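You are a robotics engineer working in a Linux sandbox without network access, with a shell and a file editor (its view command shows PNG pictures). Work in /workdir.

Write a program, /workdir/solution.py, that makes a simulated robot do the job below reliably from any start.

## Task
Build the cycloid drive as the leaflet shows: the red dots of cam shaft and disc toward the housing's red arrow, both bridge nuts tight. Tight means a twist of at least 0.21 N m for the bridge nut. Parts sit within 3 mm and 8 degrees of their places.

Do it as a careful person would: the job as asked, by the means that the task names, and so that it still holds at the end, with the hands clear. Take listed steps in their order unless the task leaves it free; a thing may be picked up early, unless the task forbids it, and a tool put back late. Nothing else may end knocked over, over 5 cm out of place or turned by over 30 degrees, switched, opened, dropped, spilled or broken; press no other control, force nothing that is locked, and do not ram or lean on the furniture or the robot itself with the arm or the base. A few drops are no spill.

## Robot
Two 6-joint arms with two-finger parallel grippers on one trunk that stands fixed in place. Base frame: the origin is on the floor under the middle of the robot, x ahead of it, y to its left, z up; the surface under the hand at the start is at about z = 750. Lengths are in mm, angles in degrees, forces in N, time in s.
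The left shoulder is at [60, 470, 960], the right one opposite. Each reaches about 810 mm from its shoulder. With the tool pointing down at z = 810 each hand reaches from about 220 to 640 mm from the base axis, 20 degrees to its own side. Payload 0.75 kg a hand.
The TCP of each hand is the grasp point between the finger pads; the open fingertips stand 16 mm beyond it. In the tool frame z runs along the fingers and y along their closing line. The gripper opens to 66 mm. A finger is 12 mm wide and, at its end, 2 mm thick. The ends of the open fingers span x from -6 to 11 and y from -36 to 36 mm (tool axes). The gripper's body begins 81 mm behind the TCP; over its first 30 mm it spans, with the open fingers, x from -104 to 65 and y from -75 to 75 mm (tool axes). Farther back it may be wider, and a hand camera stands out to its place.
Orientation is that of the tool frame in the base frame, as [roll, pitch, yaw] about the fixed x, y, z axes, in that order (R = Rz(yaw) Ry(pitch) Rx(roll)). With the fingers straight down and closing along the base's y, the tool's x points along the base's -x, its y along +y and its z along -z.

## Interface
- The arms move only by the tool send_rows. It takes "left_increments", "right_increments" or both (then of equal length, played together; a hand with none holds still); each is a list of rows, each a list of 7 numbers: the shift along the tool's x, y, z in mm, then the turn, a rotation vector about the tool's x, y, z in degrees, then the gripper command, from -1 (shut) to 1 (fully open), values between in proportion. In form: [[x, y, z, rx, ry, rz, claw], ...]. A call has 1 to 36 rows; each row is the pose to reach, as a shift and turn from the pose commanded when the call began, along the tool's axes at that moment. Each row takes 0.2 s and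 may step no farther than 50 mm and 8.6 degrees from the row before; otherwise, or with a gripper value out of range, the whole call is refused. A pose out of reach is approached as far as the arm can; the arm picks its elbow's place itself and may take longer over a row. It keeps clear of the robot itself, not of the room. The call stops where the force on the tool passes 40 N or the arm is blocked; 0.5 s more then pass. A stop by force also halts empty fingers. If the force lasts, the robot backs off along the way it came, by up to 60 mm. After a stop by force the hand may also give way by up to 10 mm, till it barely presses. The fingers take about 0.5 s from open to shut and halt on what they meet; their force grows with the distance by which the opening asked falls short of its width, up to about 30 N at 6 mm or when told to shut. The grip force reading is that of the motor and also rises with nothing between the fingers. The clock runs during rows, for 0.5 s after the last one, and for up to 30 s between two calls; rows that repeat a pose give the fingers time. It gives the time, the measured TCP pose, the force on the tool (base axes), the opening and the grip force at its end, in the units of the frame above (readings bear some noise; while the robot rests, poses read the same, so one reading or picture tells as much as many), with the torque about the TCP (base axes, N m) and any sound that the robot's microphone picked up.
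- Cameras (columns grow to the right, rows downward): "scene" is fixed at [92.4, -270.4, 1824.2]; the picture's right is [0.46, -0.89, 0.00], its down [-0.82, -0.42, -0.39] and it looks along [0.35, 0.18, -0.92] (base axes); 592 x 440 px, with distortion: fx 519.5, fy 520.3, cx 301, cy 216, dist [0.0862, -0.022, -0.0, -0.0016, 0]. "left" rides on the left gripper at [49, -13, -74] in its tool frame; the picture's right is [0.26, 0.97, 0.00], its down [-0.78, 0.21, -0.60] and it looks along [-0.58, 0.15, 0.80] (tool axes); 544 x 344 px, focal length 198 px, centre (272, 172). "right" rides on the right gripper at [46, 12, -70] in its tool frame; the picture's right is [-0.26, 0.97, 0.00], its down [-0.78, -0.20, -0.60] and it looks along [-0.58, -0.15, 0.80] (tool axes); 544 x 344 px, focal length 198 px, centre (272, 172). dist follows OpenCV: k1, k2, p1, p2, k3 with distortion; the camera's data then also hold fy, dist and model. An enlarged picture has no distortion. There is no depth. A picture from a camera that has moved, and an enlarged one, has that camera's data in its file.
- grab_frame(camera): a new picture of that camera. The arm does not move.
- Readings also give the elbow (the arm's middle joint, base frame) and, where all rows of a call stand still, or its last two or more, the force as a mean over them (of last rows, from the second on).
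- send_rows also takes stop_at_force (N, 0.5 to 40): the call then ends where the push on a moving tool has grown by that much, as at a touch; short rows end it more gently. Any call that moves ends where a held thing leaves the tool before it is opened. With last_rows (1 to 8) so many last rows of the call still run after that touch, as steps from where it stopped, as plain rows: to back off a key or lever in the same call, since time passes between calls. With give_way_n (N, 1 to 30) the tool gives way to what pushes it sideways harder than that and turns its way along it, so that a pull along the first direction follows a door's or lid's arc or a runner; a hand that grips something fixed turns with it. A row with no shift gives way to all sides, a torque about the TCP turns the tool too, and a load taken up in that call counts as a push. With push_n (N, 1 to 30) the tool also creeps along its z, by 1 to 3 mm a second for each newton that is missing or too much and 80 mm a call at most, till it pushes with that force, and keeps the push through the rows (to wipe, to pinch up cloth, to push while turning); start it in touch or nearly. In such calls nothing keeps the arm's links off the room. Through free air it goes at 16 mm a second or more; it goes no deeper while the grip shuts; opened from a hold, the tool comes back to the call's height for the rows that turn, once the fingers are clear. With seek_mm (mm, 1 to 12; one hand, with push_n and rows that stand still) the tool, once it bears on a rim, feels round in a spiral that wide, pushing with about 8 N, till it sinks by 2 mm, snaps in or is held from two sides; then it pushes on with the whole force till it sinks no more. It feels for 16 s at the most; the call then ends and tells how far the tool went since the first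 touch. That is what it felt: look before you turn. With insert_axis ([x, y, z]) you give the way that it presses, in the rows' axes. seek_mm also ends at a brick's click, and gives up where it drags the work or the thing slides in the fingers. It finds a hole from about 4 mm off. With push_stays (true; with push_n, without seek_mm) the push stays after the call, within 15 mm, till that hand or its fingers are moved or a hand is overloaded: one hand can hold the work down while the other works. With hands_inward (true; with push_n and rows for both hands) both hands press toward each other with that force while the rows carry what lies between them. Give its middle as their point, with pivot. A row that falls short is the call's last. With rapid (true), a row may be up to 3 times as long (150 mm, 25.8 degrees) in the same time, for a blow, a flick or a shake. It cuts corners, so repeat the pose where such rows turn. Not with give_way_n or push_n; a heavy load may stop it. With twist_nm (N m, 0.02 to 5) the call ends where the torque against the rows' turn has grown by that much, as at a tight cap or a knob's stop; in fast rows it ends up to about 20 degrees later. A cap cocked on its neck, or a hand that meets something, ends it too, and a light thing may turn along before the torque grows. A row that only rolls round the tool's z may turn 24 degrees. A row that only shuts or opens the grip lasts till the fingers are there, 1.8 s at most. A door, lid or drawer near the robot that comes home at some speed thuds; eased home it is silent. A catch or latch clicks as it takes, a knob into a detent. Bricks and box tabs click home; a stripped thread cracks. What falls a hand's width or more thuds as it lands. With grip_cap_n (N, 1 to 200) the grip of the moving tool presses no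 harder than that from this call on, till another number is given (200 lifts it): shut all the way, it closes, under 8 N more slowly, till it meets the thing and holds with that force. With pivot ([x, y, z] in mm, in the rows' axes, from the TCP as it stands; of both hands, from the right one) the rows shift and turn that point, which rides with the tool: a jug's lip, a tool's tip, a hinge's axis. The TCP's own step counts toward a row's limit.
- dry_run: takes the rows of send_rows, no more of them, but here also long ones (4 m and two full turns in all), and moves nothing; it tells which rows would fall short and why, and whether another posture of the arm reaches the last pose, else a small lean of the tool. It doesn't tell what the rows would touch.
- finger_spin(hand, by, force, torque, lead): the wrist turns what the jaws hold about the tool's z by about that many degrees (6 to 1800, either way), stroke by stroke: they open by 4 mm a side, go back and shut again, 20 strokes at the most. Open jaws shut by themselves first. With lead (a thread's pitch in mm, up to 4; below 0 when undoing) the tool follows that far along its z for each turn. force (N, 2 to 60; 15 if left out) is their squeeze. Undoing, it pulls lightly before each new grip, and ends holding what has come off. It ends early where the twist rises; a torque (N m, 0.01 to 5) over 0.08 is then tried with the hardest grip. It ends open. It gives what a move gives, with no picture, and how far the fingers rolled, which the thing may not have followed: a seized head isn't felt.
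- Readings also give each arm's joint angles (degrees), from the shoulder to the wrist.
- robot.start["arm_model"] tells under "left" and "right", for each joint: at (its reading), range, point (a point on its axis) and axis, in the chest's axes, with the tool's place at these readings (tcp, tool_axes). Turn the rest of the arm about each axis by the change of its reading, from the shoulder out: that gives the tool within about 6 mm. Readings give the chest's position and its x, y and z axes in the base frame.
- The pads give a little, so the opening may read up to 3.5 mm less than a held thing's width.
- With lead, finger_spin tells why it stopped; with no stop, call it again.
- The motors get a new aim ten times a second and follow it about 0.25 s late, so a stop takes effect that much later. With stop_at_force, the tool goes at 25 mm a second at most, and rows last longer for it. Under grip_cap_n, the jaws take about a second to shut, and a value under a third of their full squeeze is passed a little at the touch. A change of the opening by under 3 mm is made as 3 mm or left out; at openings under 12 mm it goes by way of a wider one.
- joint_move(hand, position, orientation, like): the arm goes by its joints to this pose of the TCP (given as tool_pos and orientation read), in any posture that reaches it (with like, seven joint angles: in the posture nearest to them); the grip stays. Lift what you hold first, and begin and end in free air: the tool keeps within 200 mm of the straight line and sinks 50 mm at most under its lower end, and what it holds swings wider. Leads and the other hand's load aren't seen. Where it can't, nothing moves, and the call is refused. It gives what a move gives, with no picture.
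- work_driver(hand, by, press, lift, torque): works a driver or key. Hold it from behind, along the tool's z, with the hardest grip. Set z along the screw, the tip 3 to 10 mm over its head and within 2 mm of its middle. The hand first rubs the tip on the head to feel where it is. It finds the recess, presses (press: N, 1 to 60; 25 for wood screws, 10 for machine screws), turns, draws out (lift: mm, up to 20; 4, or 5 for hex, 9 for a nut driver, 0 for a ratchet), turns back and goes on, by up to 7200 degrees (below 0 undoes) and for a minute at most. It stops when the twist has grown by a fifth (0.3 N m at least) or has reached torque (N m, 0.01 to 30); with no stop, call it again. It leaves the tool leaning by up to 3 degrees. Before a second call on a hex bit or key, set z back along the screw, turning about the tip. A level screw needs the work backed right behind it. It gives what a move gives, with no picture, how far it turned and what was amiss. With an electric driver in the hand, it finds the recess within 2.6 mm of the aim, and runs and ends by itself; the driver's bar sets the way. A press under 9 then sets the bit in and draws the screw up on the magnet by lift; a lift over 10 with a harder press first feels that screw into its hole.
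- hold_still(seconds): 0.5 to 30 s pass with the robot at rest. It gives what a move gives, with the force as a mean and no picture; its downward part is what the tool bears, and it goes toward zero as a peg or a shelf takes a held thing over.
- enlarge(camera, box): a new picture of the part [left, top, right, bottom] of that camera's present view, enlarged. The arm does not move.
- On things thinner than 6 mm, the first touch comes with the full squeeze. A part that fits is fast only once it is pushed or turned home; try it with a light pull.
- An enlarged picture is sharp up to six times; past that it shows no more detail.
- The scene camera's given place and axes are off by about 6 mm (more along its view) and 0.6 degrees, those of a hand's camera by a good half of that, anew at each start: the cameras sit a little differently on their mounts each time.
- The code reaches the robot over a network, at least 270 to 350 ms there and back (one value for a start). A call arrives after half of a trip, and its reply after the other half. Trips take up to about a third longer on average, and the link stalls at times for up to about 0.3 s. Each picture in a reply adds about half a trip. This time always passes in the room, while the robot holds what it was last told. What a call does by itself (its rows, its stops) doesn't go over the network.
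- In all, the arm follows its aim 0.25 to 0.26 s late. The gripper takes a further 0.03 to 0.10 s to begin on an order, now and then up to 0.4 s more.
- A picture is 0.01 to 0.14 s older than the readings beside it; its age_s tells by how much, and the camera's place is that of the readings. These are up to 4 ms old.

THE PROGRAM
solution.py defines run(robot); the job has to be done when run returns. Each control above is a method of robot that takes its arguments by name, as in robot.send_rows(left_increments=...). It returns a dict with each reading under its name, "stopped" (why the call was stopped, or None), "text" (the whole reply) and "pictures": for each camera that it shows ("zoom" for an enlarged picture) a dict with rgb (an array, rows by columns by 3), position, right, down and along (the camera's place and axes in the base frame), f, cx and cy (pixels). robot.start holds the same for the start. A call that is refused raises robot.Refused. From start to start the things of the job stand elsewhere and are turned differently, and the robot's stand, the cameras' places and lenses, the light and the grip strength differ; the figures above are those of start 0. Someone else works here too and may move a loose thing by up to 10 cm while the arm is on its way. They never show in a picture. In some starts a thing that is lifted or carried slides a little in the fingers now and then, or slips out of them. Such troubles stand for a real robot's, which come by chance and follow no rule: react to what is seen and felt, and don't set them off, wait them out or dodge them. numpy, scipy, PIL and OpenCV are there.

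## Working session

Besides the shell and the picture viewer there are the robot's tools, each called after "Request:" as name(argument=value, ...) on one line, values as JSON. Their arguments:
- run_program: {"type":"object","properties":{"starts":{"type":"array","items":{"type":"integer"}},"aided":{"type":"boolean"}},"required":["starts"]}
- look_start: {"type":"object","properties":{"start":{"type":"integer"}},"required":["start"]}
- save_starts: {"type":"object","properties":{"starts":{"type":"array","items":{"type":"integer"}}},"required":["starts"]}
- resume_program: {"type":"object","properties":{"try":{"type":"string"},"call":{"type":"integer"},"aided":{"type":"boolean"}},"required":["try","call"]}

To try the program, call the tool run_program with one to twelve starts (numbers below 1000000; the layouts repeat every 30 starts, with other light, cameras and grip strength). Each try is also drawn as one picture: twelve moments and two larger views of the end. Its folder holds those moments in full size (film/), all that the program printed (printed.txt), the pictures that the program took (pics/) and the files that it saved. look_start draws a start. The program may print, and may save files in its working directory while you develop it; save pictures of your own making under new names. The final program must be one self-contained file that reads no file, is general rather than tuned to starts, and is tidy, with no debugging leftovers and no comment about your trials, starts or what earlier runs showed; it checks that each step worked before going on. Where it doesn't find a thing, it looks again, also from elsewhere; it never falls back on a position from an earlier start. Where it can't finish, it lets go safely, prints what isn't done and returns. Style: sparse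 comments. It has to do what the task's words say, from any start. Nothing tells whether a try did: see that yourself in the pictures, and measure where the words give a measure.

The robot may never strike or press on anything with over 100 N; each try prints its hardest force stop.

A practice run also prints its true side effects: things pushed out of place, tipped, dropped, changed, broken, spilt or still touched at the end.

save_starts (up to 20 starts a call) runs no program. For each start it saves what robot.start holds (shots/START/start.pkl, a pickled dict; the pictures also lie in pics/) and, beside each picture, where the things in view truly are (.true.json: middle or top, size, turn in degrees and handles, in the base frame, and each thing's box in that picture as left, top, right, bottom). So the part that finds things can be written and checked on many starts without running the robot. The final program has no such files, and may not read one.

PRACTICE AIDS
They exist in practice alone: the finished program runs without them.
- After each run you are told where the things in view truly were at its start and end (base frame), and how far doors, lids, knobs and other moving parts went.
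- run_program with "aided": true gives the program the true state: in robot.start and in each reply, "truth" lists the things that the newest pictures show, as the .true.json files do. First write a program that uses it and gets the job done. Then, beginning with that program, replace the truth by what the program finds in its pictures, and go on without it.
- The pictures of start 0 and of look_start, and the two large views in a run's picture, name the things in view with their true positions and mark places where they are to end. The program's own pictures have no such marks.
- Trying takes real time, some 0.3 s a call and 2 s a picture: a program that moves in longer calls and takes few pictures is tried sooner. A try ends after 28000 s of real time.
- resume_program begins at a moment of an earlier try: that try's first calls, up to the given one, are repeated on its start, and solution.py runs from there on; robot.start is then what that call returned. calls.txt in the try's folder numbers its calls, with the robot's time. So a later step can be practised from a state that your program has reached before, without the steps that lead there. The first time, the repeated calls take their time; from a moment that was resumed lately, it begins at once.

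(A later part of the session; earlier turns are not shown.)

```bash
cd /workdir && grep -v 'steer\|study\|STATE' runs/022_start18/trace.txt | cut -c1-170
```

```text
  1228 #39   see grip bridge nut k2 sc 0.85 sh 1.00 d [-0.01  0.34  0.13  0.16 -0.65 -0.  ]
  1235 #43   grip left bridge nut [488. 297. 766.] lean 0 tilt 0 [-0.89 -0.35 -0.85 -0.17  0.17  0.14] F[-2.  1.  3.] op29.6
  1235 #43   best_stop left spot [330.  10. 750.] 0
  1240 #45   see inspect bridge nut k3 sc 0.76 sh 0.85 d [-1.64  0.01  0.67  0.81 -0.77  0.02]
  1240 #45   inspect True [-1.44  0.11 16.81] [ 0.01  0.02 -1.  ]
  1252 #51   set_down [330.  10. 750.] 0 0
  1270 #58   see grip bridge nut k6 sc 0.84 sh 1.00 d [ 1.18  0.61 -0.59  0.22 -0.48  0.  ]
  1278 #63   grip right bridge nut [330.  10. 758.] lean 0 tilt 0 [ 0.57  0.55  2.57 -0.06 -0.24  0.34] F[-3. -4.  0.] op29.6
  1278 #63   best_stop right seat [482. -66. 812.] 0
  1284 #65   see inspect bridge nut k7 sc 0.74 sh 0.88 d [-0.31  0.15 -0.12  0.01  0.1   0.  ]
  1284 #65   inspect True [-1.12  0.15 12.62] [-0.  0. -1.]
  1284 #66   see sight_housing housing k8 sc 0.88 sh 0.18 d [ 1.14 -0.24  0.06  0.01  0.02  0.17]
  1298 #71   wiggle F[ 2.  2. 11.] op29.2
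  1298 #71   enter True 9.050000000000004 [ 0.51 -0.07  5.28  0.35 -0.17]
  1312 #74   start_thread True 42 [-1.63  0.27  5.71  0.35 60.4 ] F[  5.   5. -15.] op29.2
  1312 #74   insert True F[  5.   5. -15.] op29.2
  1316 #77   see sight_housing housing k9 sc 0.85 sh 0.39 d [ 0.04  0.08 -0.23 -0.04 -0.01 -0.02]
  1316 #78   see measure bridge nut k10 sc 0.85 sh 1.00 d [ 0.02  0.2   1.04 -1.09 -0.04  0.  ]
  1316 #78   measure True bridge nut yaw -89.6 {'shaft': -12, 'disc': 0, 'flange': 90}
  1335 #85   see grip bridge nut k13 sc 0.86 sh 1.00 d [-0.1  -0.33 -0.56 -0.43 -0.22 -0.  ]
  1342 #89   grip left bridge nut [506. 232. 766.] lean 0 tilt 14 [-0.47  0.91 -0.92  0.67  0.09 -0.29] F[-2.  1.  2.] op29.2
  1342 #89   best_stop left spot [330.  10. 750.] 0
  1347 #91   see inspect bridge nut k14 sc 0.81 sh 0.78 d [-1.11  0.09  0.03  0.21 -0.1  -0.1 ]
  1347 #91   inspect True [ 0.22  0.12 15.96] [-0.25 -0.   -0.97]
  1359 #97   set_down [330.  10. 750.] 0 0
  1377 #104   see grip bridge nut k17 sc 0.86 sh 1.00 d [ 0.65  0.29 -0.61  0.18 -0.38  0.  ]
  1384 #108   grip right bridge nut [331.   9. 758.] lean 0 tilt 0 [-0.22 -0.96 -0.15 -0.09 -0.14  0.01] F[-2. -5.  2.] op29.2
  1384 #108   best_stop right seat [ 352. -102.  812.] 0
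  1391 #110   see inspect bridge nut k18 sc 0.77 sh 0.82 d [-1.36  0.12  0.22 -0.29 -0.36 -0.  ]
  1391 #110   inspect True [-0.37  0.09 15.66] [ 0.01 -0.   -1.  ]
  1391 #111   see sight_housing housing k19 sc 0.82 sh 0.19 d [-0.62 -0.16 -0.24  0.   -0.05 -0.43]
  1407 #118   wiggle F[-2. -3.  7.] op29.2
  1407 #118   enter False 9.050000000000004 [ 3.46  2.32  8.76  0.52 -0.62]
  1420 #121   start_thread False 42 [ 7.75 -6.8  14.77  0.45 59.46] F[ 4.  6. -4.] op29.2
  1431 #124   see inspect bridge nut k20 sc 0.76 sh 0.84 d [-0.64  0.06 -1.92 -0.59 -1.   -0.02]
  1431 #124   inspect True [-0.89  0.08 13.74] [ 0.02 -0.01 -1.  ]
  1431 #125   see sight_housing housing k21 sc 0.79 sh 0.19 d [ 0.21 -0.02 -0.21  0.02 -0.05 -0.03]
  1448 #133   wiggle F[-4. -4.  9.] op29.2
  1448 #133   enter True 9.050000000000004 [-0.73 -0.14  5.97  0.61 -0.34]
  1462 #136   start_thread True 42 [-1.1  -2.8   5.31  0.77 60.69] F[  2.   1. -19.] op29.2
  1462 #136   insert True F[  2.   1. -19.] op29.2
  1466 #139   see sight_housing housing k22 sc 0.72 sh 0.25 d [-0.48 -1.27 -0.61  0.02 -0.11  1.03]
  1466 #140   see measure bridge nut k23 sc 0.87 sh 1.00 d [-0.24  0.3   0.49 -1.02  0.62 -0.04]
  1466 #140   measure True bridge nut yaw -104.3 {'shaft': -12, 'disc': 0, 'flange': 90}
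  1466 #140   install DONE bridge nut cpu 6
  1477 #143   see grip bridge nut k24 sc 0.88 sh 1.00 d [ 0.34  0.05  0.63 -0.72  0.35 -0.  ]
  1484 #147   grip right bridge nut [ 352. -104.  825.] lean 0 tilt 0 [-0.05 -0.39 -0.88  0.75 -0.33 -0.16] F[-1. -1.  4.] op29.2
  1485 #148   twist_felt 1 0.07 0.7
  1498 #150   stroke False 41 [0.07, -0.22, 0.06] z 12.2 F[-2. -2.  3.] op29.2
  1514 #155   twist_felt 1 0.04 0.6
  1527 #157   stroke False 41 [-0.18, 0.16, 0.01] z 9.3 F[-0.  0. -0.] op29.2
  1542 #162   twist_felt 1 0.08 0.6
  1554 #164   stroke False 41 [-0.2, 0.16, 0.07] z 11.0 F[-4. -5.  9.] op29.2
  1569 #169   twist_felt 1 0.07 0.6
  1583 #171   stroke False 41 [-0.28, 0.18, 0.08] z 5.9 F[ 2.  2. -6.] op29.2
  1598 #176   twist_felt 1 0.01 0.6
  1610 #178   stroke False 41 [0.0, -0.24, 0.11] z 7.4 F[ -0.  -0. -13.] op28.5
  1626 #183   twist_felt 1 0.06 0.6
  1639 #185   stroke False 41 [0.08, -0.03, 0.06] z 3.5 F[ -2.  -1. -16.] op29.2
  1654 #190   twist_felt 1 0.15 0.7
  1656 #191   twist_felt 1 0.11 0.8
  1657 #192   twist_felt 1 0.07 0.8
  1660 #193 STOPPED send_rows stopped in row 10 (right hand): the torque grew by the amount asked; the commanded pose is now the measured one
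  1662 #194   twist_felt 1 0.37 3.0
  1666 #197   twist_felt 4 0.3 3.0
  1667 #198   twist_felt 1 0.16 2.2
  1668 #199   twist_felt 1 0.57 4.2
  1672 #202   twist_felt 4 0.44 4.2
  1672 #202   stroke True 41 [-0.25, 0.02, 0.57] z 5.1 F[ -2.  -0. -18.] op29.2
  1679 #207   see sight_housing housing k25 sc 0.46 sh 0.40 d [0. 0. 0. 0. 0. 0.]
  1681 #209   see follow_housing housing k26 sc 0.78 sh 0.38 d [ 1.52  0.71 -0.52 -0.08 -0.04  1.35]
  1681 #209   see follow_housing housing k27 sc 0.79 sh 0.39 d [ 1.51  0.72 -0.5  -0.1  -0.04 -2.64]
  1681 #209   see follow_housing housing k28 sc 0.46 sh 0.42 d [ 2.98  1.36 -1.56 -0.29  0.12  0.18]
  1681 #209   see follow_housing housing k29 sc 0.39 sh 0.51 d [0. 0. 0. 0. 0. 0.]
  1681 #209   see follow_housing housing k30 sc 0.30 sh 0.47 d [0. 0. 0. 0. 0. 0.]
  1681 #209   see follow_housing housing k31 sc 0.46 sh 0.41 d [ 3.35  1.43 -1.67 -0.33  0.06 -4.22]
  1681 #209   follow_housing [412.66 -81.9  750.  ] -76.7155512684288
  1684 #211   see sight_housing housing k32 sc 0.80 sh 0.40 d [ 0.5  -0.5  -0.31 -0.03 -0.21 -0.1 ]
  1684 #212   see measure bridge nut k33 sc 0.84 sh 1.00 d [ 0.22  0.08  1.53  1.92 -1.56  0.18]
  1684 #212   measure True bridge nut yaw -104.2 {'shaft': -11, 'disc': 1, 'flange': 90}
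  1684 #212   screw_down True
  1690 #214   see grip bridge nut k34 sc 0.83 sh 1.00 d [ 1.27 -0.1   1.12 -0.3   0.46 -0.  ]
  1696 #218   grip right bridge nut [479. -67. 825.] lean 0 tilt 0 [ 1.16  0.05 -1.05  0.67 -0.59  0.33] F[-9. -9.  0.] op29.2
  1698 #219   twist_felt 1 0.03 0.4
  1709 #221   stroke False 41 [-0.11, 0.42, 0.0] z 12.4 F[-1.  0.  8.] op29.2
  1725 #226   twist_felt 1 0.09 0.4
  1732 #227 STOPPED send_rows stopped in row 20 (right hand): the torque grew by the amount asked; the commanded pose is now the measured one
  1734 #228   twist_felt 1 0.07 1.0
  1739 #229   stroke False 41 [0.13, -0.03, 0.04] z 11.5 F[-13. -11.  -2.] op29.2
  1755 #234   twist_felt 1 0.06 1.1
  1765 #236   stroke False 41 [-0.07, 0.16, 0.03] z 9.4 F[-4. -4. -3.] op29.2
  1781 #241   twist_felt 1 -0.05 0.5
  1794 #243   stroke False 41 [-0.12, 0.19, -0.01] z 17.3 F[2. 2. 2.] op0.0
  1809 #248   twist_felt 1 0.08 0.7
  1820 #250   stroke False 41 [-0.11, 0.26, 0.0] z 13.2 F[6. 7. 2.] op29.2
  1835 #255   twist_felt 1 0.03 0.7
  1850 #257   stroke False 41 [-0.09, 0.18, -0.02] z 16.6 F[2. 2. 3.] op0.0
  1866 #262   twist_felt 1 0.05 0.8
  1876 #264   stroke False 41 [-0.16, 0.08, 0.07] z 13.0 F[6. 7. 3.] op29.2
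  1892 #269   twist_felt 1 0.0 0.7
  1902 #271   stroke False 41 [-0.1, 0.18, -0.05] z 15.7 F[ 1. -1.  0.] op0.0
  1917 #276   twist_felt 1 0.06 0.8
  1920 #277 STOPPED send_rows stopped in row 6 (right hand): the torque grew by the amount asked; the commanded pose is now the measured one
  1922 #278   twist_felt 1 0.05 1.0
  1930 #279   stroke False 41 [-0.06, 0.41, 0.02] z 10.5 F[-3. -2.  0.] op30.0
  1945 #284   twist_felt 1 0.04 1.1
  1948 #285 STOPPED send_rows stopped in row 12 (right hand): the torque grew by the amount asked; the commanded pose is now the measured one
  1950 #286   twist_felt 1 0.15 2.2
  1952 #287   twist_felt 1 0.2 2.5
  1953 #288   twist_felt 1 0.38 3.3
  1957 #291   twist_felt 4 0.26 3.3
  1959 #292   twist_felt 1 0.44 4.0
  1963 #295   twist_felt 4 0.32 4.0
  1964 #296   twist_felt 1 0.54 4.5
  1968 #299   twist_felt 4 0.41 4.5
  1968 #299   stroke True 41 [-0.09, -0.25, 0.54] z 6.9 F[  8.   8. -10.] op29.2
  1974 #304   see sight_housing housing k35 sc 0.84 sh 0.19 d [ 0.61 -0.08 -0.24 -0.02  0.09  0.15]
  1974 #305   see measure bridge nut k36 sc 0.81 sh 1.00 d [-0.18 -0.25  0.99  1.01 -0.22 -0.04]
  1974 #305   measure True bridge nut yaw -89.6 {'shaft': -11, 'disc': 1, 'flange': 90}
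  1974 #305   screw_down True
  1980 #307   see grip bridge nut k37 sc 0.86 sh 1.00 d [ 0.94  0.51  0.91 -0.09  0.25  0.  ]
  1988 #311   grip right bridge nut [348. -98. 820.] lean 0 tilt 0 [ 0.63 -0.28 -0.09  0.51 -0.5  -0.09] F[-2. -2.  4.] op29.2
  1989 #312   twist_felt 1 0.44 3.2
  1993 #315   twist_felt 4 0.39 3.2
  1993 #315   stroke True 41 [-0.34, 0.1, 0.44] z 7.3 F[ 6.  8. -1.] op29.2
  1999 #320   see sight_housing housing k38 sc 0.78 sh 0.20 d [ 0.35 -0.04 -0.18  0.   -0.01 -0.25]
  1999 #321   see measure bridge nut k39 sc 0.86 sh 1.00 d [0.43 0.03 1.19 0.05 0.26 0.  ]
  1999 #321   measure True bridge nut yaw -104.2 {'shaft': -11, 'disc': 1, 'flange': 91}
  1999 #321   screw_down True
```

```bash
cd /workdir && ls && wc -l src/* && cat src/40_arm*
```

```text
__pycache__
an1.py
an2.py
an3.py
an4.py
build.py
c1.py
c2.py
c3.py
cal.pkl
cal8.pkl
cal9.pkl
d9.py
dev.py
e1.py
e2.py
e2a.txt
e2b.txt
e3.py
e4.py
e5.py
e6.py
e7.py
f1.py
f2.pkl
f2.py
f3.py
f4.py
kin.py
lib.py
m1.py
m2.py
m3.py
m4.py
mats30.pkl
metro.py
montage.py
pics
runs
sh1.py
shots
solution.py
src
src_bak1
start0
t1.py
t2.py
t3.py
t4.py
t5.py
t6.py
t7.py
t8.py
top.py
top.txt
trace.py
v
  195 src/10_geometry.py
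  193 src/20_parts.py
  207 src/30_view.py
  252 src/40_arm.py
   89 src/45_survey.py
  203 src/48_find.py
  114 src/50_room.py
  233 src/60_bench.py
  124 src/70_plan.py
  399 src/80_job.py
   20 src/90_run.py
 2029 total


# ---------------------------------------------------------------- the arms

UPPER_ARM, FOREARM, HAND = 305.94, 300.0, 199.8
LOWEST = np.array([-150, -50, 20, -150, 8, -168]) * DEG
HIGHEST = np.array([150, 79, 150, 150, 118, 168]) * DEG
FULL_OPENING = 66.0

# A joint stops short of its aim by its play, which grows with the load, and droops under the load.
PLAY = np.array([0.12, 0.17, 0.17, 0.13, 0.17, 0.13]) * DEG
PLAY_PER_LOAD = np.array([0, 0.08, 0.08, 0, 0, 0]) * DEG
DROOP_PER_LOAD = np.array([0, 0.14, 0.14, 0.5, 0.35, 0]) * DEG

# An arm's errors: the joints' offsets, their bending per N m, and a nudge of the camera's mount.
ARM_USUAL = np.r_[np.array([0, 0.15, -0.6, 0, 0, 0, 0, 0, 0.15, 0.27, 0.17, 0]) * DEG, np.zeros(6)]
ARM_DOUBT = np.r_[np.array([1, 0.7, 0.7, 2.5, 1.7, 3.5, 0, 0.05, 0.08, 0.1, 0.1, 0]) * DEG, [4] * 3, [0.7 * DEG] * 3]


def about(axis, angle):
    c, s = np.cos(angle), np.sin(angle)
    i, j = (axis + 1) % 3, (axis + 2) % 3
    out = np.zeros(np.shape(angle) + (3, 3))
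    out[..., axis, axis] = 1
    out[..., i, i], out[..., i, j], out[..., j, i], out[..., j, j] = c, -s, s, c
    return out


def compose(rotation, position):
    pose = np.zeros(np.broadcast_shapes(rotation.shape[:-2], np.shape(position)[:-1]) + (4, 4))
    pose[..., :3, :3], pose[..., :3, 3], pose[..., 3, 3] = rotation, position, 1
    return pose


def pointing_down(yaw, tilt):
    """Tool axes that lean toward yaw by tilt, with the camera on the lower side."""
    return about(2, yaw) @ about(1, np.pi - tilt)


class Linkage:
    """The kinematics of one arm."""

    def __init__(self, shoulder):
        self.shoulder = np.array(shoulder, float)

    def chain(self, joints):
        """The joints' points and axes, and the tool's pose."""
        base = about(2, joints[..., 0])
        upper = base @ about(1, joints[..., 1])
        fore = upper @ about(1, joints[..., 2])
        rolled = fore @ about(2, joints[..., 3])
        tool = rolled @ about(1, joints[..., 4]) @ about(2, joints[..., 5])
        elbow = self.shoulder + UPPER_ARM * upper[..., 2]
        wrist = elbow + FOREARM * fore[..., 2]
        shoulder = np.broadcast_to(self.shoulder, wrist.shape)
        points = np.stack([shoulder, shoulder, elbow, wrist, wrist, wrist], -2)
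        axes = np.stack([base[..., 2], base[..., 1], base[..., 1], fore[..., 2], rolled[..., 1], tool[..., 2]], -2)
        return points, axes, compose(tool, wrist + HAND * tool[..., 2])

    def pose(self, joints):
        return self.chain(joints)[2]

    def joints(self, pose):
        wrist = pose[..., :3, 3] - HAND * pose[..., :3, 2] - self.shoulder
        cosine = ((wrist ** 2).sum(-1) - UPPER_ARM ** 2 - FOREARM ** 2) / (2 * UPPER_ARM * FOREARM)
        bend = np.arccos(np.clip(cosine, -1, 1))
        swing = np.arctan2(wrist[..., 1], wrist[..., 0])
        lift = (np.arctan2(np.hypot(wrist[..., 0], wrist[..., 1]), wrist[..., 2])
                - np.arctan2(FOREARM * np.sin(bend), UPPER_ARM + FOREARM * np.cos(bend)))
        m = np.swapaxes(about(2, swing) @ about(1, lift + bend), -1, -2) @ pose[..., :3, :3]
        return np.stack([swing, lift, bend, np.arctan2(m[..., 1, 2], m[..., 0, 2]),
                         np.arccos(np.clip(m[..., 2, 2], -1, 1)), np.arctan2(m[..., 2, 1], -m[..., 2, 0])], -1)

    def torques(self, joints):
        """What the arm's own weight puts on each joint, in N m."""
        points, axes, tool = self.chain(joints)
        elbow, wrist = points[..., 2, :], points[..., 3, :]
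        masses = [(0.79, 0.3 * self.shoulder + 0.7 * elbow, 2), (0.73, (elbow + wrist) / 2, 3),
                  (0.9, wrist + 70 * tool[..., :3, 2] - 8 * tool[..., :3, 0], 6)]
        total = np.zeros(np.shape(joints))
        for mass, at, count in masses:
            lever = at[..., None, :] - points[..., :count, :]
            total[..., :count] += 0.0098 * mass * (axes[..., :count, 1] * lever[..., 0]
                                                   - axes[..., :count, 0] * lever[..., 1])
        return total

    def slopes(self, joints, point):
        """How a nudge about that point, carried by the tool, follows from the joints."""
        points, axes, _ = self.chain(joints)
        return np.c_[np.cross(axes, point - points), axes].T


def lens_pose(picture):
    axes = np.array([picture[key] for key in ("right", "down", "along")], float).T
    return compose(Rotation.from_matrix(axes).as_matrix(), np.array(picture["position"], float))


class Stopped(Exception):
    """The robot ended a move early."""


class Arm:
    """One arm. Joints are as the motors read them; poses are where the hand truly is."""

    def __init__(self, robot, side):
        self.robot, self.side = robot, side
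        self.sign = 1 if side == "left" else -1
        self.linkage = Linkage((60, 470 * self.sign, 960))
        self.read(robot.start)
        self.aim, self.ways = self.joints, np.zeros(6)
        self.claw = 1.0
        self.load = None
        wide = robot.start["pictures"][side]
        self.wide = View(Image(np.asarray(wide["rgb"])), wide["f"], (wide["cx"] - 0.5, wide["cy"] - 0.5), np.eye(4))
        self.given_mount = inverse(self.linkage.pose(self.joints)) @ lens_pose(wide)
        self.errors = ARM_USUAL.copy()

    def read(self, reply):
        self.reply = reply
        axes = Rotation.from_euler("xyz", reply[self.side + "_orientation"], degrees=True).as_matrix()
        self.joints = self.linkage.joints(compose(axes, np.array(reply[self.side + "_tool_pos"], float)))
        self.opening = float(reply[self.side + "_opening"])
        return reply

    def true_joints(self, joints, errors=None):
        errors = self.errors if errors is None else errors
        return joints + errors[:6] + errors[6:12] * self.linkage.torques(joints)

    def pose_at(self, joints):
        return self.linkage.pose(self.true_joints(joints))

    def joints_for(self, pose):
        joints = self.linkage.joints(pose)
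        return 2 * joints - self.true_joints(joints)

    def leeway(self, joints):
        return np.minimum(joints - LOWEST, HIGHEST - joints).min(-1)

    @property
    def tool(self):
        return self.pose_at(self.joints)

    @property
    def mount(self):
        return nudge(self.given_mount, self.errors[12:])

    def picture(self, points=None):
        """A view of the whole field, or enlarged so that it just holds these points."""
        if points is None:
            shot = self.robot.grab_frame(camera=self.side)["pictures"][self.side]
        else:
            uv, size = self.wide.seen_from(self.tool @ self.mount).project(points), self.wide.size
            box = size * np.clip(((uv.max(0) - uv.min(0)) / size).max(), 1 / 6, 1)
            corner = np.clip((uv.max(0) + uv.min(0) - box) / 2, 0, size - box)
            box = [int(round(v)) for v in (*corner, *(corner + box))]
            shot = self.robot.enlarge(camera=self.side, box=box)["pictures"]["zoom"]
        self.joints = self.linkage.joints(lens_pose(shot) @ inverse(self.given_mount))
        screens = [(finger_solids(self.opening), np.eye(4))] + ([self.load.body] if self.load else [])
        return View(Image(np.asarray(shot["rgb"])), float(shot["f"]), (shot["cx"] - 0.5, shot["cy"] - 0.5),
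                    self.tool @ self.mount, [(shape, inverse(self.mount) @ pose) for shape, pose in screens], self)

    def play(self, rows, **options):
        rows = np.c_[rows, np.full(len(rows), self.claw)].tolist()
        return self.read(self.robot.send_rows(**{self.side + "_increments": rows}, **options))["stopped"]

    def send(self, path, **options):
        """Plays a list of joint aims, one a row. Tells whether a growing twist ended it."""
        for first in range(0, len(path), 36):
            part = np.array(path[first:first + 36])
            steps = inverse(self.linkage.pose(self.aim)) @ self.linkage.pose(part)
            self.aim = part[-1]
            turns = Rotation.from_matrix(steps[:, :3, :3]).as_rotvec(degrees=True)
            reason = self.play(np.c_[steps[:, :3, 3], turns], **options)
            if reason and "torque grew" in reason:
                self.aim, self.ways = self.joints, np.zeros(6)
                return True
            if reason:
                self.back_off()
                raise Stopped(reason)
        return False

    def stride(self, start, end, pace):
        """Joint aims from start to end, in steps no longer than pace mm."""
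        poses = self.linkage.pose(start + np.linspace(0, 1, 9)[:, None] * (end - start))
        steps = np.array([gap(a, b) for a, b in zip(poses, poses[1:])])
        rows = 8 * max(np.linalg.norm(steps[:, :3], axis=1).max() / pace,
                       np.linalg.norm(steps[:, 3:], axis=1).max() / (min(8.0, pace / 2) * DEG))
        count = int(rows) + 1
        return list(start + (np.arange(1, count + 1) / count)[:, None] * (end - start))

    def lead(self, joints, ways):
        """The aim that brings the joints there when they move these ways."""
        torques = self.linkage.torques(joints)
        return joints + ways * (PLAY + PLAY_PER_LOAD * np.abs(torques)) - DROOP_PER_LOAD * torques

    def go(self, stations, pace=45.0, onward=False, **options):
        """Moves through these joint stations. Onward, it keeps the lead that the aim has now."""
        trim = self.aim - self.lead(self.joints, self.ways) if onward else 0.0
        path, last = [self.aim], self.joints
        for joints, step in zip(stations, np.broadcast_to(pace, len(stations))):
            ways = np.where(np.abs(joints - last) > 0.02 * DEG, np.sign(joints - last), self.ways)
            if (ways != self.ways).any():
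                path += self.stride(path[-1], self.lead(last, ways) + trim, 45.0)
            path += self.stride(path[-1], self.lead(joints, ways) + trim, step)
            last, self.ways = joints, ways
        return self.send(path[1:] + path[-1:], **options)

    def steer(self, pose, point, pace=4.0):
        """Takes a point of the tool to where that pose has it, by the wrist and by lowering the shoulder.

        These follow small steps well; the other joints, and a shoulder that turns back, do not.
        """
        for used, weights in (([1, 3, 4, 5], [1, 1, 1, 5, 5, 60]), ([3, 4, 5], [1, 1, 0, 5, 5, 60])):
            joints, weights = self.joints.copy(), np.array(weights)
            for _ in range(3):
                now = self.pose_at(joints)
                miss = np.r_[carry(pose, point) - carry(now, point), turn_of(pose @ inverse(now))]
                slopes = self.linkage.slopes(self.true_joints(joints), carry(now, point))[:, used]
                joints[used] += np.linalg.lstsq(slopes * weights[:, None], miss * weights, rcond=None)[0]
            if joints[1] >= self.joints[1]:
                break
        self.go([joints], pace, onward=True)
        return carry(pose, point) - carry(self.tool, point)

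    def jump(self, joints):
        """Goes there by an order that doesn't build on the last aim."""
        self.ways = np.zeros(6)
        aim = self.lead(joints, self.ways)
        pose = self.linkage.pose(aim)
        angles = Rotation.from_matrix(pose[:3, :3]).as_euler("xyz", degrees=True)
        self.read(self.robot.joint_move(hand=self.side, position=pose[:3, 3].tolist(), orientation=angles.tolist(),
                                        like=list(self.reply[self.side + "_joint angles"])))
        self.aim = aim

    def back_off(self):
        """Rises from wherever the last order has left the aim, and takes a known aim again."""
        if not self.load:
            self.set_opening(self.opening + 12)
        self.play(np.outer([0, 0, 10, 20, 30, 40, 40], np.r_[self.tool[2, :3], 0, 0, 0]))
        self.jump(np.clip(self.joints, LOWEST, HIGHEST))

    def twist_felt(self, count):
        """The mean of so many readings of the torque about the upright."""
        replies = [self.reply] + [self.robot.hold_still(seconds=0.5) for _ in range(count - 1)]
        return np.mean([reply[self.side + "_ft_torque"][2] for reply in replies])

    def set_opening(self, opening):
        self.claw = float(np.clip(2 * opening / FULL_OPENING - 1, -1, 1))

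    def open_to(self, opening, rows=3):
        self.set_opening(opening)
        self.send([self.aim] * rows)
```

```bash
cd /workdir && cat src/80_job*
```

```text
# ---------------------------------------------------------------- handling parts

RETRIES = np.r_[np.zeros((2, 3)), polar(1.0, np.arange(6) * 120 * DEG + np.repeat([0, 60 * DEG], 3))]
THREAD, PITCH, STROKE = 6.0, 1.0, -300 * DEG
SNUG_TWIST, TIGHT_TWIST = 0.1, 0.33


class Slipped(Exception):
    """The part is no longer held as it was."""


class Hands:
    """The moves that pick up, put down, insert and turn parts."""

    def __init__(self, robot):
        self.bench = Bench(robot)
        self.lost = {}

    def descend(self, arm, pose, point, rises):
        """Lowers a point of the tool to these heights above where the pose has it, and gives the last miss."""
        arm.go([raised(arm, pose, rises[0])], 12)
        return [arm.steer(shift(Z * rise) @ pose, point) for rise in rises[1:]][-1]

    def grip(self, arm, thing, hold, part=None):
        """Shuts the fingers on a loose thing, or on a fitted part, where a last look shows it. Gives its pose."""
        bench, kind, part = self.bench, thing.kind, part or thing
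        bench.use(arm)
        tool, pad = thing.pose @ hold, carry(inverse(hold), Z * kind.level)
        roomy = bench.terrain(part).headroom(tool, finger_points(kind.width + ROOMY), 3) > 0.3
        arm.set_opening(kind.width + (ROOMY if roomy else SNUG))
        over = thing.corners[:, 2].max() - carry(tool, finger_points(kind.width))[:, 2].min()
        travel(arm, bench.terrain(), raised(arm, tool, over + 20))
        seen = Thing(kind, thing.pose, np.array([4, 4, 1.5]), np.array([1.5, 1.5, 3]) * DEG)
        fit = sharpen(seen, arm.picture(box_around(thing.middle, kind.span / 2 + 9)), bench.bodies(part), 9)
        if fit.score < 0.42 or norm(seen.middle - thing.middle) > 9:
            return None
        tool = seen.pose @ hold
        if norm(self.descend(arm, tool, pad, (max(over + 3, 14), 6, 1))) > 1.5:
            arm.steer(tool, pad)
        arm.open_to(0)
        if not kind.width - 4.5 < arm.opening < kind.width + 2.5:
            self.release(arm, kind.width + ROOMY)
            return None
        return seen.pose

    def release(self, arm, opening):
        arm.open_to(opening)
        arm.load = None
        arm.go([raised(arm, arm.tool, 15), raised(arm, arm.tool, 42)], (8, 20))

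    def pick(self, arm, thing, hold):
        pose = self.grip(arm, thing, hold)
        self.bench.loose.remove(thing)
        if pose is None:
            self.lost[thing.kind] = thing.middle
            return
        arm.load = Thing(thing.kind, inverse(arm.tool) @ pose)
        arm.load.pose = shift(-Y * carry(arm.load.pose, Z * thing.kind.level)) @ arm.load.pose
        self.origin = thing.middle
        if thing.kind is BRIDGE:
            self.bench.rails.append((Shape().slab(32, 60, -RAILS, 0), thing.pose))

    def feel(self, arm):
        """Makes sure that the fingers still hold their part."""
        if arm.opening < arm.load.kind.width - 4.5:
            self.lost[arm.load.kind], arm.load = (arm.tool[:3, 3] + self.origin) / 2, None
            raise Slipped

    def inspect(self, arm):
        """Measures how the part lies between the fingers, and tells whether that is as it was thought to."""
        self.feel(arm)
        load, was = arm.load, arm.load.pose
        box = box_around(load.middle, min(load.kind.span / 2, 45) + 2, -12, 12)
        view = arm.picture(carry(arm.tool, box)).seen_from(arm.mount)
        view.screens = view.screens[:1]
        for reach, pitches in ((4, (0,)), (10, (0, -10, 10, -20, 20)), (14, np.arange(-60, 61, 8))):
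            load.doubt(np.array([reach / 2, 0.4, reach / 2]), np.array([1.5, reach, 2]) * DEG)
            if sharpen(load, view, (), reach, turns=np.outer(pitches, Y * DEG), least=0.48).score > 0.48:
                return norm(load.pose[:3, 3] - was[:3, 3]) < 4 and norm(load.pose[:3, 2] - was[:3, 2]) < 4 * DEG
        raise Slipped

    def height(self, arm, target):
        """How far the held part is above the target."""
        self.feel(arm)
        return (arm.tool @ arm.load.pose)[2, 3] - target[2, 3]

    def set_down(self, arm, pose, blind=False):
        bench, load = self.bench, arm.load
        thing = Thing(load.kind, pose)
        settle(thing, bench.ground())
        travel(arm, bench.terrain(), raised(arm, thing.pose @ inverse(load.pose), 25))
        if not blind and not self.inspect(arm):
            return
        self.descend(arm, thing.pose @ inverse(load.pose), load.pose[:3, 3], (12, 4, 0, -3))
        if self.height(arm, thing.pose) > 4 and not blind:
            bench.rails.append((Shape().rod(25, 0, 40), upright(thing.pose, TABLE)))
            raise Slipped
        thing.pose = arm.tool @ load.pose
        settle(thing, bench.ground())
        bench.loose.append(thing)
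        self.release(arm, load.kind.width + 22)

    def wiggle(self, arm):
        """Circles the fingertips a little, pressing a little more."""
        angle = np.arange(1, 25) * np.pi / 4
        size, circle = np.sin(angle / 6) * DEG, np.zeros((24, 6))
        circle[:, 1] = np.minimum(angle, 6) * 0.04 * DEG
        circle[:, 3:] = size[:, None] * np.c_[0.8 * np.cos(angle), 0.8 * np.sin(angle), 2 * np.sin(angle / 2)]
        arm.send(list(arm.aim + circle))

    def enter(self, arm, target, gate, depth=2.5):
        """Brings the held part through a gate above the target. Tells whether it went in."""
        tool, foot = target @ inverse(arm.load.pose), arm.load.pose[:3, 3]
        miss = self.descend(arm, tool, foot, (gate + 14, gate + 8, gate + 4))
        for rise in (3.3, 2.6, 2.0):
            if norm(miss[:2]) > 0.6:
                miss = arm.steer(shift(Z * (gate + rise)) @ tool, foot)
        arm.steer(shift(Z * (gate - depth - 2)) @ tool, foot, 2.0)
        if self.height(arm, target) > gate - depth:
            self.wiggle(arm)
        return self.height(arm, target) < gate - depth

    def press(self, arm, target):
        """Pushes the held part down to the target. Tells whether it got there."""
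        tool, rises = target @ inverse(arm.load.pose), np.arange(self.height(arm, target), 0, -6)[1:]
        arm.go([raised(arm, tool, rise) for rise in [*rises, -3]], 3, onward=True)
        if self.height(arm, target) > 2.5:
            arm.steer(shift(Z * -3) @ tool, arm.load.pose[:3, 3])
        if self.height(arm, target) > 2.5:
            self.wiggle(arm)
        return self.height(arm, target) < 3

    def mesh(self, arm, target):
        """Turns the flange on the shaft bit by bit, till its pins drop into the disc's holes."""
        for spin in sorted(np.arange(-40, 46, 5) * DEG, key=abs)[1:]:
            turned = target @ turn(Z * spin)
            joints = raised(arm, turned @ inverse(arm.load.pose), 11)
            if arm.leeway(joints) > -3 * DEG:
                arm.go([raised(arm, arm.tool, 6), joints], 10)
                if self.press(arm, turned):
                    return True
        return False

    def start_thread(self, arm, target, turns):
        """Turns the held nut onto its stud, and tells whether it then withstands a light pull."""
        self.enter(arm, target, STUD - NUT_LEVEL)
        arm.go(arm.joints_for(shift(Z * (THREAD - 4)) @ target @ turns @ inverse(arm.load.pose)))
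        before = self.height(arm, target)
        arm.go([raised(arm, arm.tool, 11)], 4)
        return self.height(arm, target) < min(before + 3, THREAD + 3)

    def insert(self, arm, pose, seat):
        """Takes the held part to this pose in the housing's frame. Gives the housing's pose if it got there."""
        bench, load, kind = self.bench, arm.load, arm.load.kind
        if kind is NUT:
            grips = np.array([turn(Z * spin) for spin in SPINS]) @ inverse(load.pose)
            _, hold, turns = best_turn(bench.terrain(), Thing(NUT, bench.housing.pose @ pose), STROKE, [arm], grips)
            pose = pose @ hold @ load.pose
        for offset in RETRIES:
            tool = bench.housing.pose @ pose @ inverse(load.pose)
            over = CLUTTER + 14 - carry(tool, hull_points(arm))[:, 2].min()
            travel(arm, bench.terrain(), raised(arm, tool, max(over, seat.gates[0] + 25)))
            if not self.inspect(arm):
                return None
            housing = bench.sight_housing(arm, 65 if kind.radius < 20 and kind is not NUT else 90)
            if housing is None:
                return None
            target = housing @ shift(offset) @ pose
            if kind is NUT:
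                done = self.start_thread(arm, target, turns)
            else:
                done = (all(self.enter(arm, target, gate) for gate in seat.gates)
                        and (self.press(arm, target) or kind is FLANGE and self.mesh(arm, target)))
            if done:
                return housing
        raise Unfinished(f"the {kind.name} does not go in")

    def measure(self, part, housing=None):
        """Corrects a fitted part's pose by a look at it, and tells whether it is where it was thought to be."""
        bench, kind = self.bench, part.kind
        for bearing in (None, 0, 70, -70):
            arm = bench.busy
            if bearing is not None:
                bench.face(arm, carry(bench.housing.pose, part.middle), 170, bearing, 20)
            if bearing is not None or housing is None:
                housing = bench.sight_housing(arm, 75)
            if housing is None:
                continue
            seen = Thing(kind, housing @ part.pose, 1.5, np.array([2, 2, 10]) * DEG)
            others = [(HOUSING.shape, housing)] + [other.body for other in bench.assembly(housing, part)]
            spins = np.outer((0, 12, -12, 24, -24, 36, -36) if kind is SHAFT else (0,), Z * DEG)
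            view = arm.picture(box_around(seen.middle, kind.span / 2 + 5))
            score, pose = sharpen(seen, view, others, 3, turns=spins).score, inverse(housing) @ seen.pose
            if score > 0.42 and norm(pose[:3, 3] - part.pose[:3, 3]) < 2.8 and lean(pose) < 6 * DEG:
                part.pose = standing(part.pose[:3, 3], yaw_of(pose))
                return True
        return False

    def grip_to_turn(self, part, angle):
        """Grips a fitted part. Gives the arm, and the tool's poses for turning it toward that angle."""
        bench = self.bench
        for _ in range(4):
            thing = Thing(part.kind, bench.housing.pose @ part.pose)
            arms = sorted(bench.arms, key=lambda arm: arm is not bench.busy)
            arm, hold, turns = best_turn(bench.terrain(part), thing, angle, arms, holds(part.kind).reshape(-1, 4, 4))
            pose = self.grip(arm, thing, hold, part)
            if pose is not None:
                return arm, upright(pose, thing.pose[2, 3]) @ turns @ hold
            self.measure(part)
        raise Unfinished(f"the fitted {part.kind.name} can't be gripped")

    def twist(self, part, angle):
        """Turns a fitted part about its axis, as far toward that angle as one grip allows."""
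        arm, tools = self.grip_to_turn(part, angle)
        motions = tools @ inverse(tools[0])
        arm.go(arm.joints_for(motions[1:] @ arm.tool), onward=True)
        part.pose = part.pose @ turn(turn_of(motions[-1]))
        self.release(arm, part.kind.width + SNUG + 2)

    def stroke(self, arm, stations):
        """Turns the held nut on through these joints, in short steps where it bears. Tells whether it is tight."""
        while len(stations):
            arm.go(stations[:1])
            stations, twist = stations[1:], arm.twist_felt(1)
            if twist > TIGHT_TWIST - 0.05 and arm.twist_felt(4) > TIGHT_TWIST:
                return True
            if twist < SNUG_TWIST and len(stations):
                arm.go(stations, twist_nm=SNUG_TWIST)
                stations = stations[np.linalg.norm(stations - arm.joints, axis=1).argmin() + 1:]
        return False

    def screw_down(self, nut):
        """Turns a started nut, stroke by stroke, till it is tight."""
        arm, tools = self.grip_to_turn(nut, STROKE)
        sink = (len(tools) - 1) * NOTCH / (2 * np.pi) * PITCH
        for _ in range(int(2 * THREAD / sink) + 2):
            stations = arm.joints_for(tools)
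            tight = self.stroke(arm, stations[1:])
            fall = shift(-Z * np.clip(nut.pose[2, 3] - PLATE - NUT_LEVEL, 0, THREAD if tight else sink))
            nut.pose, tools = fall @ nut.pose, fall @ tools
            arm.open_to(NUT.width + 13)
            if tight:
                break
            arm.go(arm.joints_for(tools)[::-1])
            arm.open_to(0)
        self.release(arm, NUT.width + 13)
        arm.jump(arm.joints)
        return tight and self.measure(nut)


# ---------------------------------------------------------------- the job

class Fitter(Hands):
    """The leaflet's steps. Each can be called again, and goes on from where the work stands."""

    plan = None

    def fitted(self, kind):
        return [part for part in self.bench.fitted if part.kind is kind]

    def fetch(self, kind, seats):
        """Picks up the part of this kind that is easiest to bring to a seat."""
        bench = self.bench
        if kind in self.lost:
            bench.search_near(kind, self.lost.pop(kind))
        if not any(thing.kind is kind for thing in bench.loose):
            bench.search(kind)
        things = [thing for thing in bench.loose if thing.kind is kind]
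        for detours in (False, True):
            self.plan = Plan(bench, min(things, key=lambda thing: abs(thing.pose[2, 2])), seats, detours)
            cost, thing = min(((self.plan.best_grip(thing)[0], thing) for thing in things), key=lambda item: item[0])
            if cost < 7:
                break
        if kind is not PIN or cost == np.inf:
            if not bench.study(thing):
                bench.loose.remove(thing)
                self.lost[kind] = thing.middle
                return
            self.plan = Plan(bench, thing, seats, True)
        cost, arm, hold, thing.pose = self.plan.best_grip(thing)
        if cost == np.inf:
            raise Unfinished(f"no grip suits a {kind.name}")
        self.pick(arm, thing, hold)

    def replan(self, arm, seats):
        self.plan = Plan(self.bench, Thing(arm.load.kind, arm.tool @ arm.load.pose), seats, True)

    def deliver(self, arm, seats):
        """Takes the held part to a seat, or to a spot where it can be gripped better."""
        bench, kind = self.bench, arm.load.kind
        if self.plan is None:
            self.replan(arm, seats)
        plan, self.plan = self.plan, None
        pose, seat = plan.best_stop(arm)
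        if seat is None:
            self.set_down(arm, pose)
            return
        part = Thing(kind, inverse(plan.housing) @ pose)
        housing = self.insert(arm, part.pose, seat)
        if housing is None:
            return
        part.pose = standing(seat.pose[:3, 3] + Z * (THREAD - 0.5) * (kind is NUT),
                             yaw_of(inverse(housing) @ arm.tool @ arm.load.pose))
        bench.fitted.append(part)
        self.release(arm, kind.width + SNUG + 2)
        if not self.measure(part, housing if kind is PIN else None):
            bench.fitted.remove(part)
            self.lost[kind] = carry(housing, part.middle)

    def install(self, kind, seats):
        """Brings a part of this kind to each of the seats."""
        bench, self.seats, doubts = self.bench, seats, 0
        for _ in range(24 + 8 * len(seats)):
            free = [seat for seat in seats
                    if all(norm(part.pose[:2, 3] - seat.pose[:2, 3]) > 5 for part in self.fitted(kind))]
            if not free:
                return
            try:
                if not bench.busy.load:
                    self.fetch(kind, free)
                elif doubts > 2:
                    self.put_aside(bench.busy)
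                else:
                    self.deliver(bench.busy, free)
            except (Stopped, Slipped):
                doubts += 1
            doubts *= bool(bench.busy.load)
        raise Unfinished(f"a {kind.name} could not be fitted")

    def put_aside(self, arm):
        self.replan(arm, self.seats)
        self.set_down(arm, self.plan.best_stop(arm, aside=True)[0], blind=True)

    def take_off(self, part):
        arm, tools = self.grip_to_turn(part, NOTCH)
        self.bench.fitted.remove(part)
        arm.load = Thing(part.kind, inverse(arm.tool) @ self.bench.housing.pose @ part.pose)
        self.origin = arm.tool[:3, 3]
        self.put_aside(arm)

    def cam_error(self):
        shaft, = self.fitted(SHAFT)
        if not self.measure(shaft):
            raise Unfinished("the cam shaft is not in its place")
        return yaw_of(shaft.pose)

    def point_cam(self, tolerance):
        for attempt in range(8):
            error = self.cam_error()
            if abs(error) < tolerance + attempt * 0.4 * DEG:
                return
            self.twist(*self.fitted(SHAFT), -error)
        raise Unfinished("the cam's dot does not point to the arrow")

    def fit_pins(self):
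        self.install(PIN, [Seat(hole - 8 * Z, 0, (8,)) for hole in RING])

    def fit_shaft(self):
        self.install(SHAFT, [Seat(-8.9 * Z, 0, (8.9,))])
        self.point_cam(5 * DEG)

    def fit_bush(self):
        self.install(BUSH, [Seat(ECCENTRIC * X, 0, (46.7, 19.8))])
        self.point_cam(5 * DEG)

    def fit_disc(self):
        self.install(DISC, [Seat(ECCENTRIC * X, 0, (19.2,))])

    def fit_flange(self):
        for _ in range(4):
            for flange in self.fitted(FLANGE):
                self.take_off(flange)
            self.point_cam(2.5 * DEG)
            self.install(FLANGE, [Seat(2.7 * Z, 0, (26.7,))])
            if abs(self.cam_error()) < 6.5 * DEG:
                return
        raise Unfinished("the cam turns away from the arrow under the flange")

    def fit_bridge(self):
        self.install(BRIDGE, [Seat(BRIDGE_LEVEL * Z, 0, (STUD - BRIDGE_LEVEL,))])

    def fit_nuts(self):
        self.install(NUT, [Seat(post + NUT_LEVEL * Z, 0, (STUD - NUT_LEVEL,)) for post in POSTS])
        first, second = self.fitted(NUT)
        for nut in (second, first, second):
            if not (self.screw_down(nut) or self.screw_down(nut)):
                raise Unfinished("a bridge nut does not get tight")

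    def withdraw(self):
        """Puts down what a hand still holds, and clears the work."""
        bench = self.bench
        arm = bench.busy
        with contextlib.suppress(Unfinished, Stopped, Slipped, arm.robot.Refused):
            if arm.load:
                self.put_aside(arm)
        with contextlib.suppress(Stopped, arm.robot.Refused):
            travel(arm, bench.terrain(), bench.rest_joints(arm))
```

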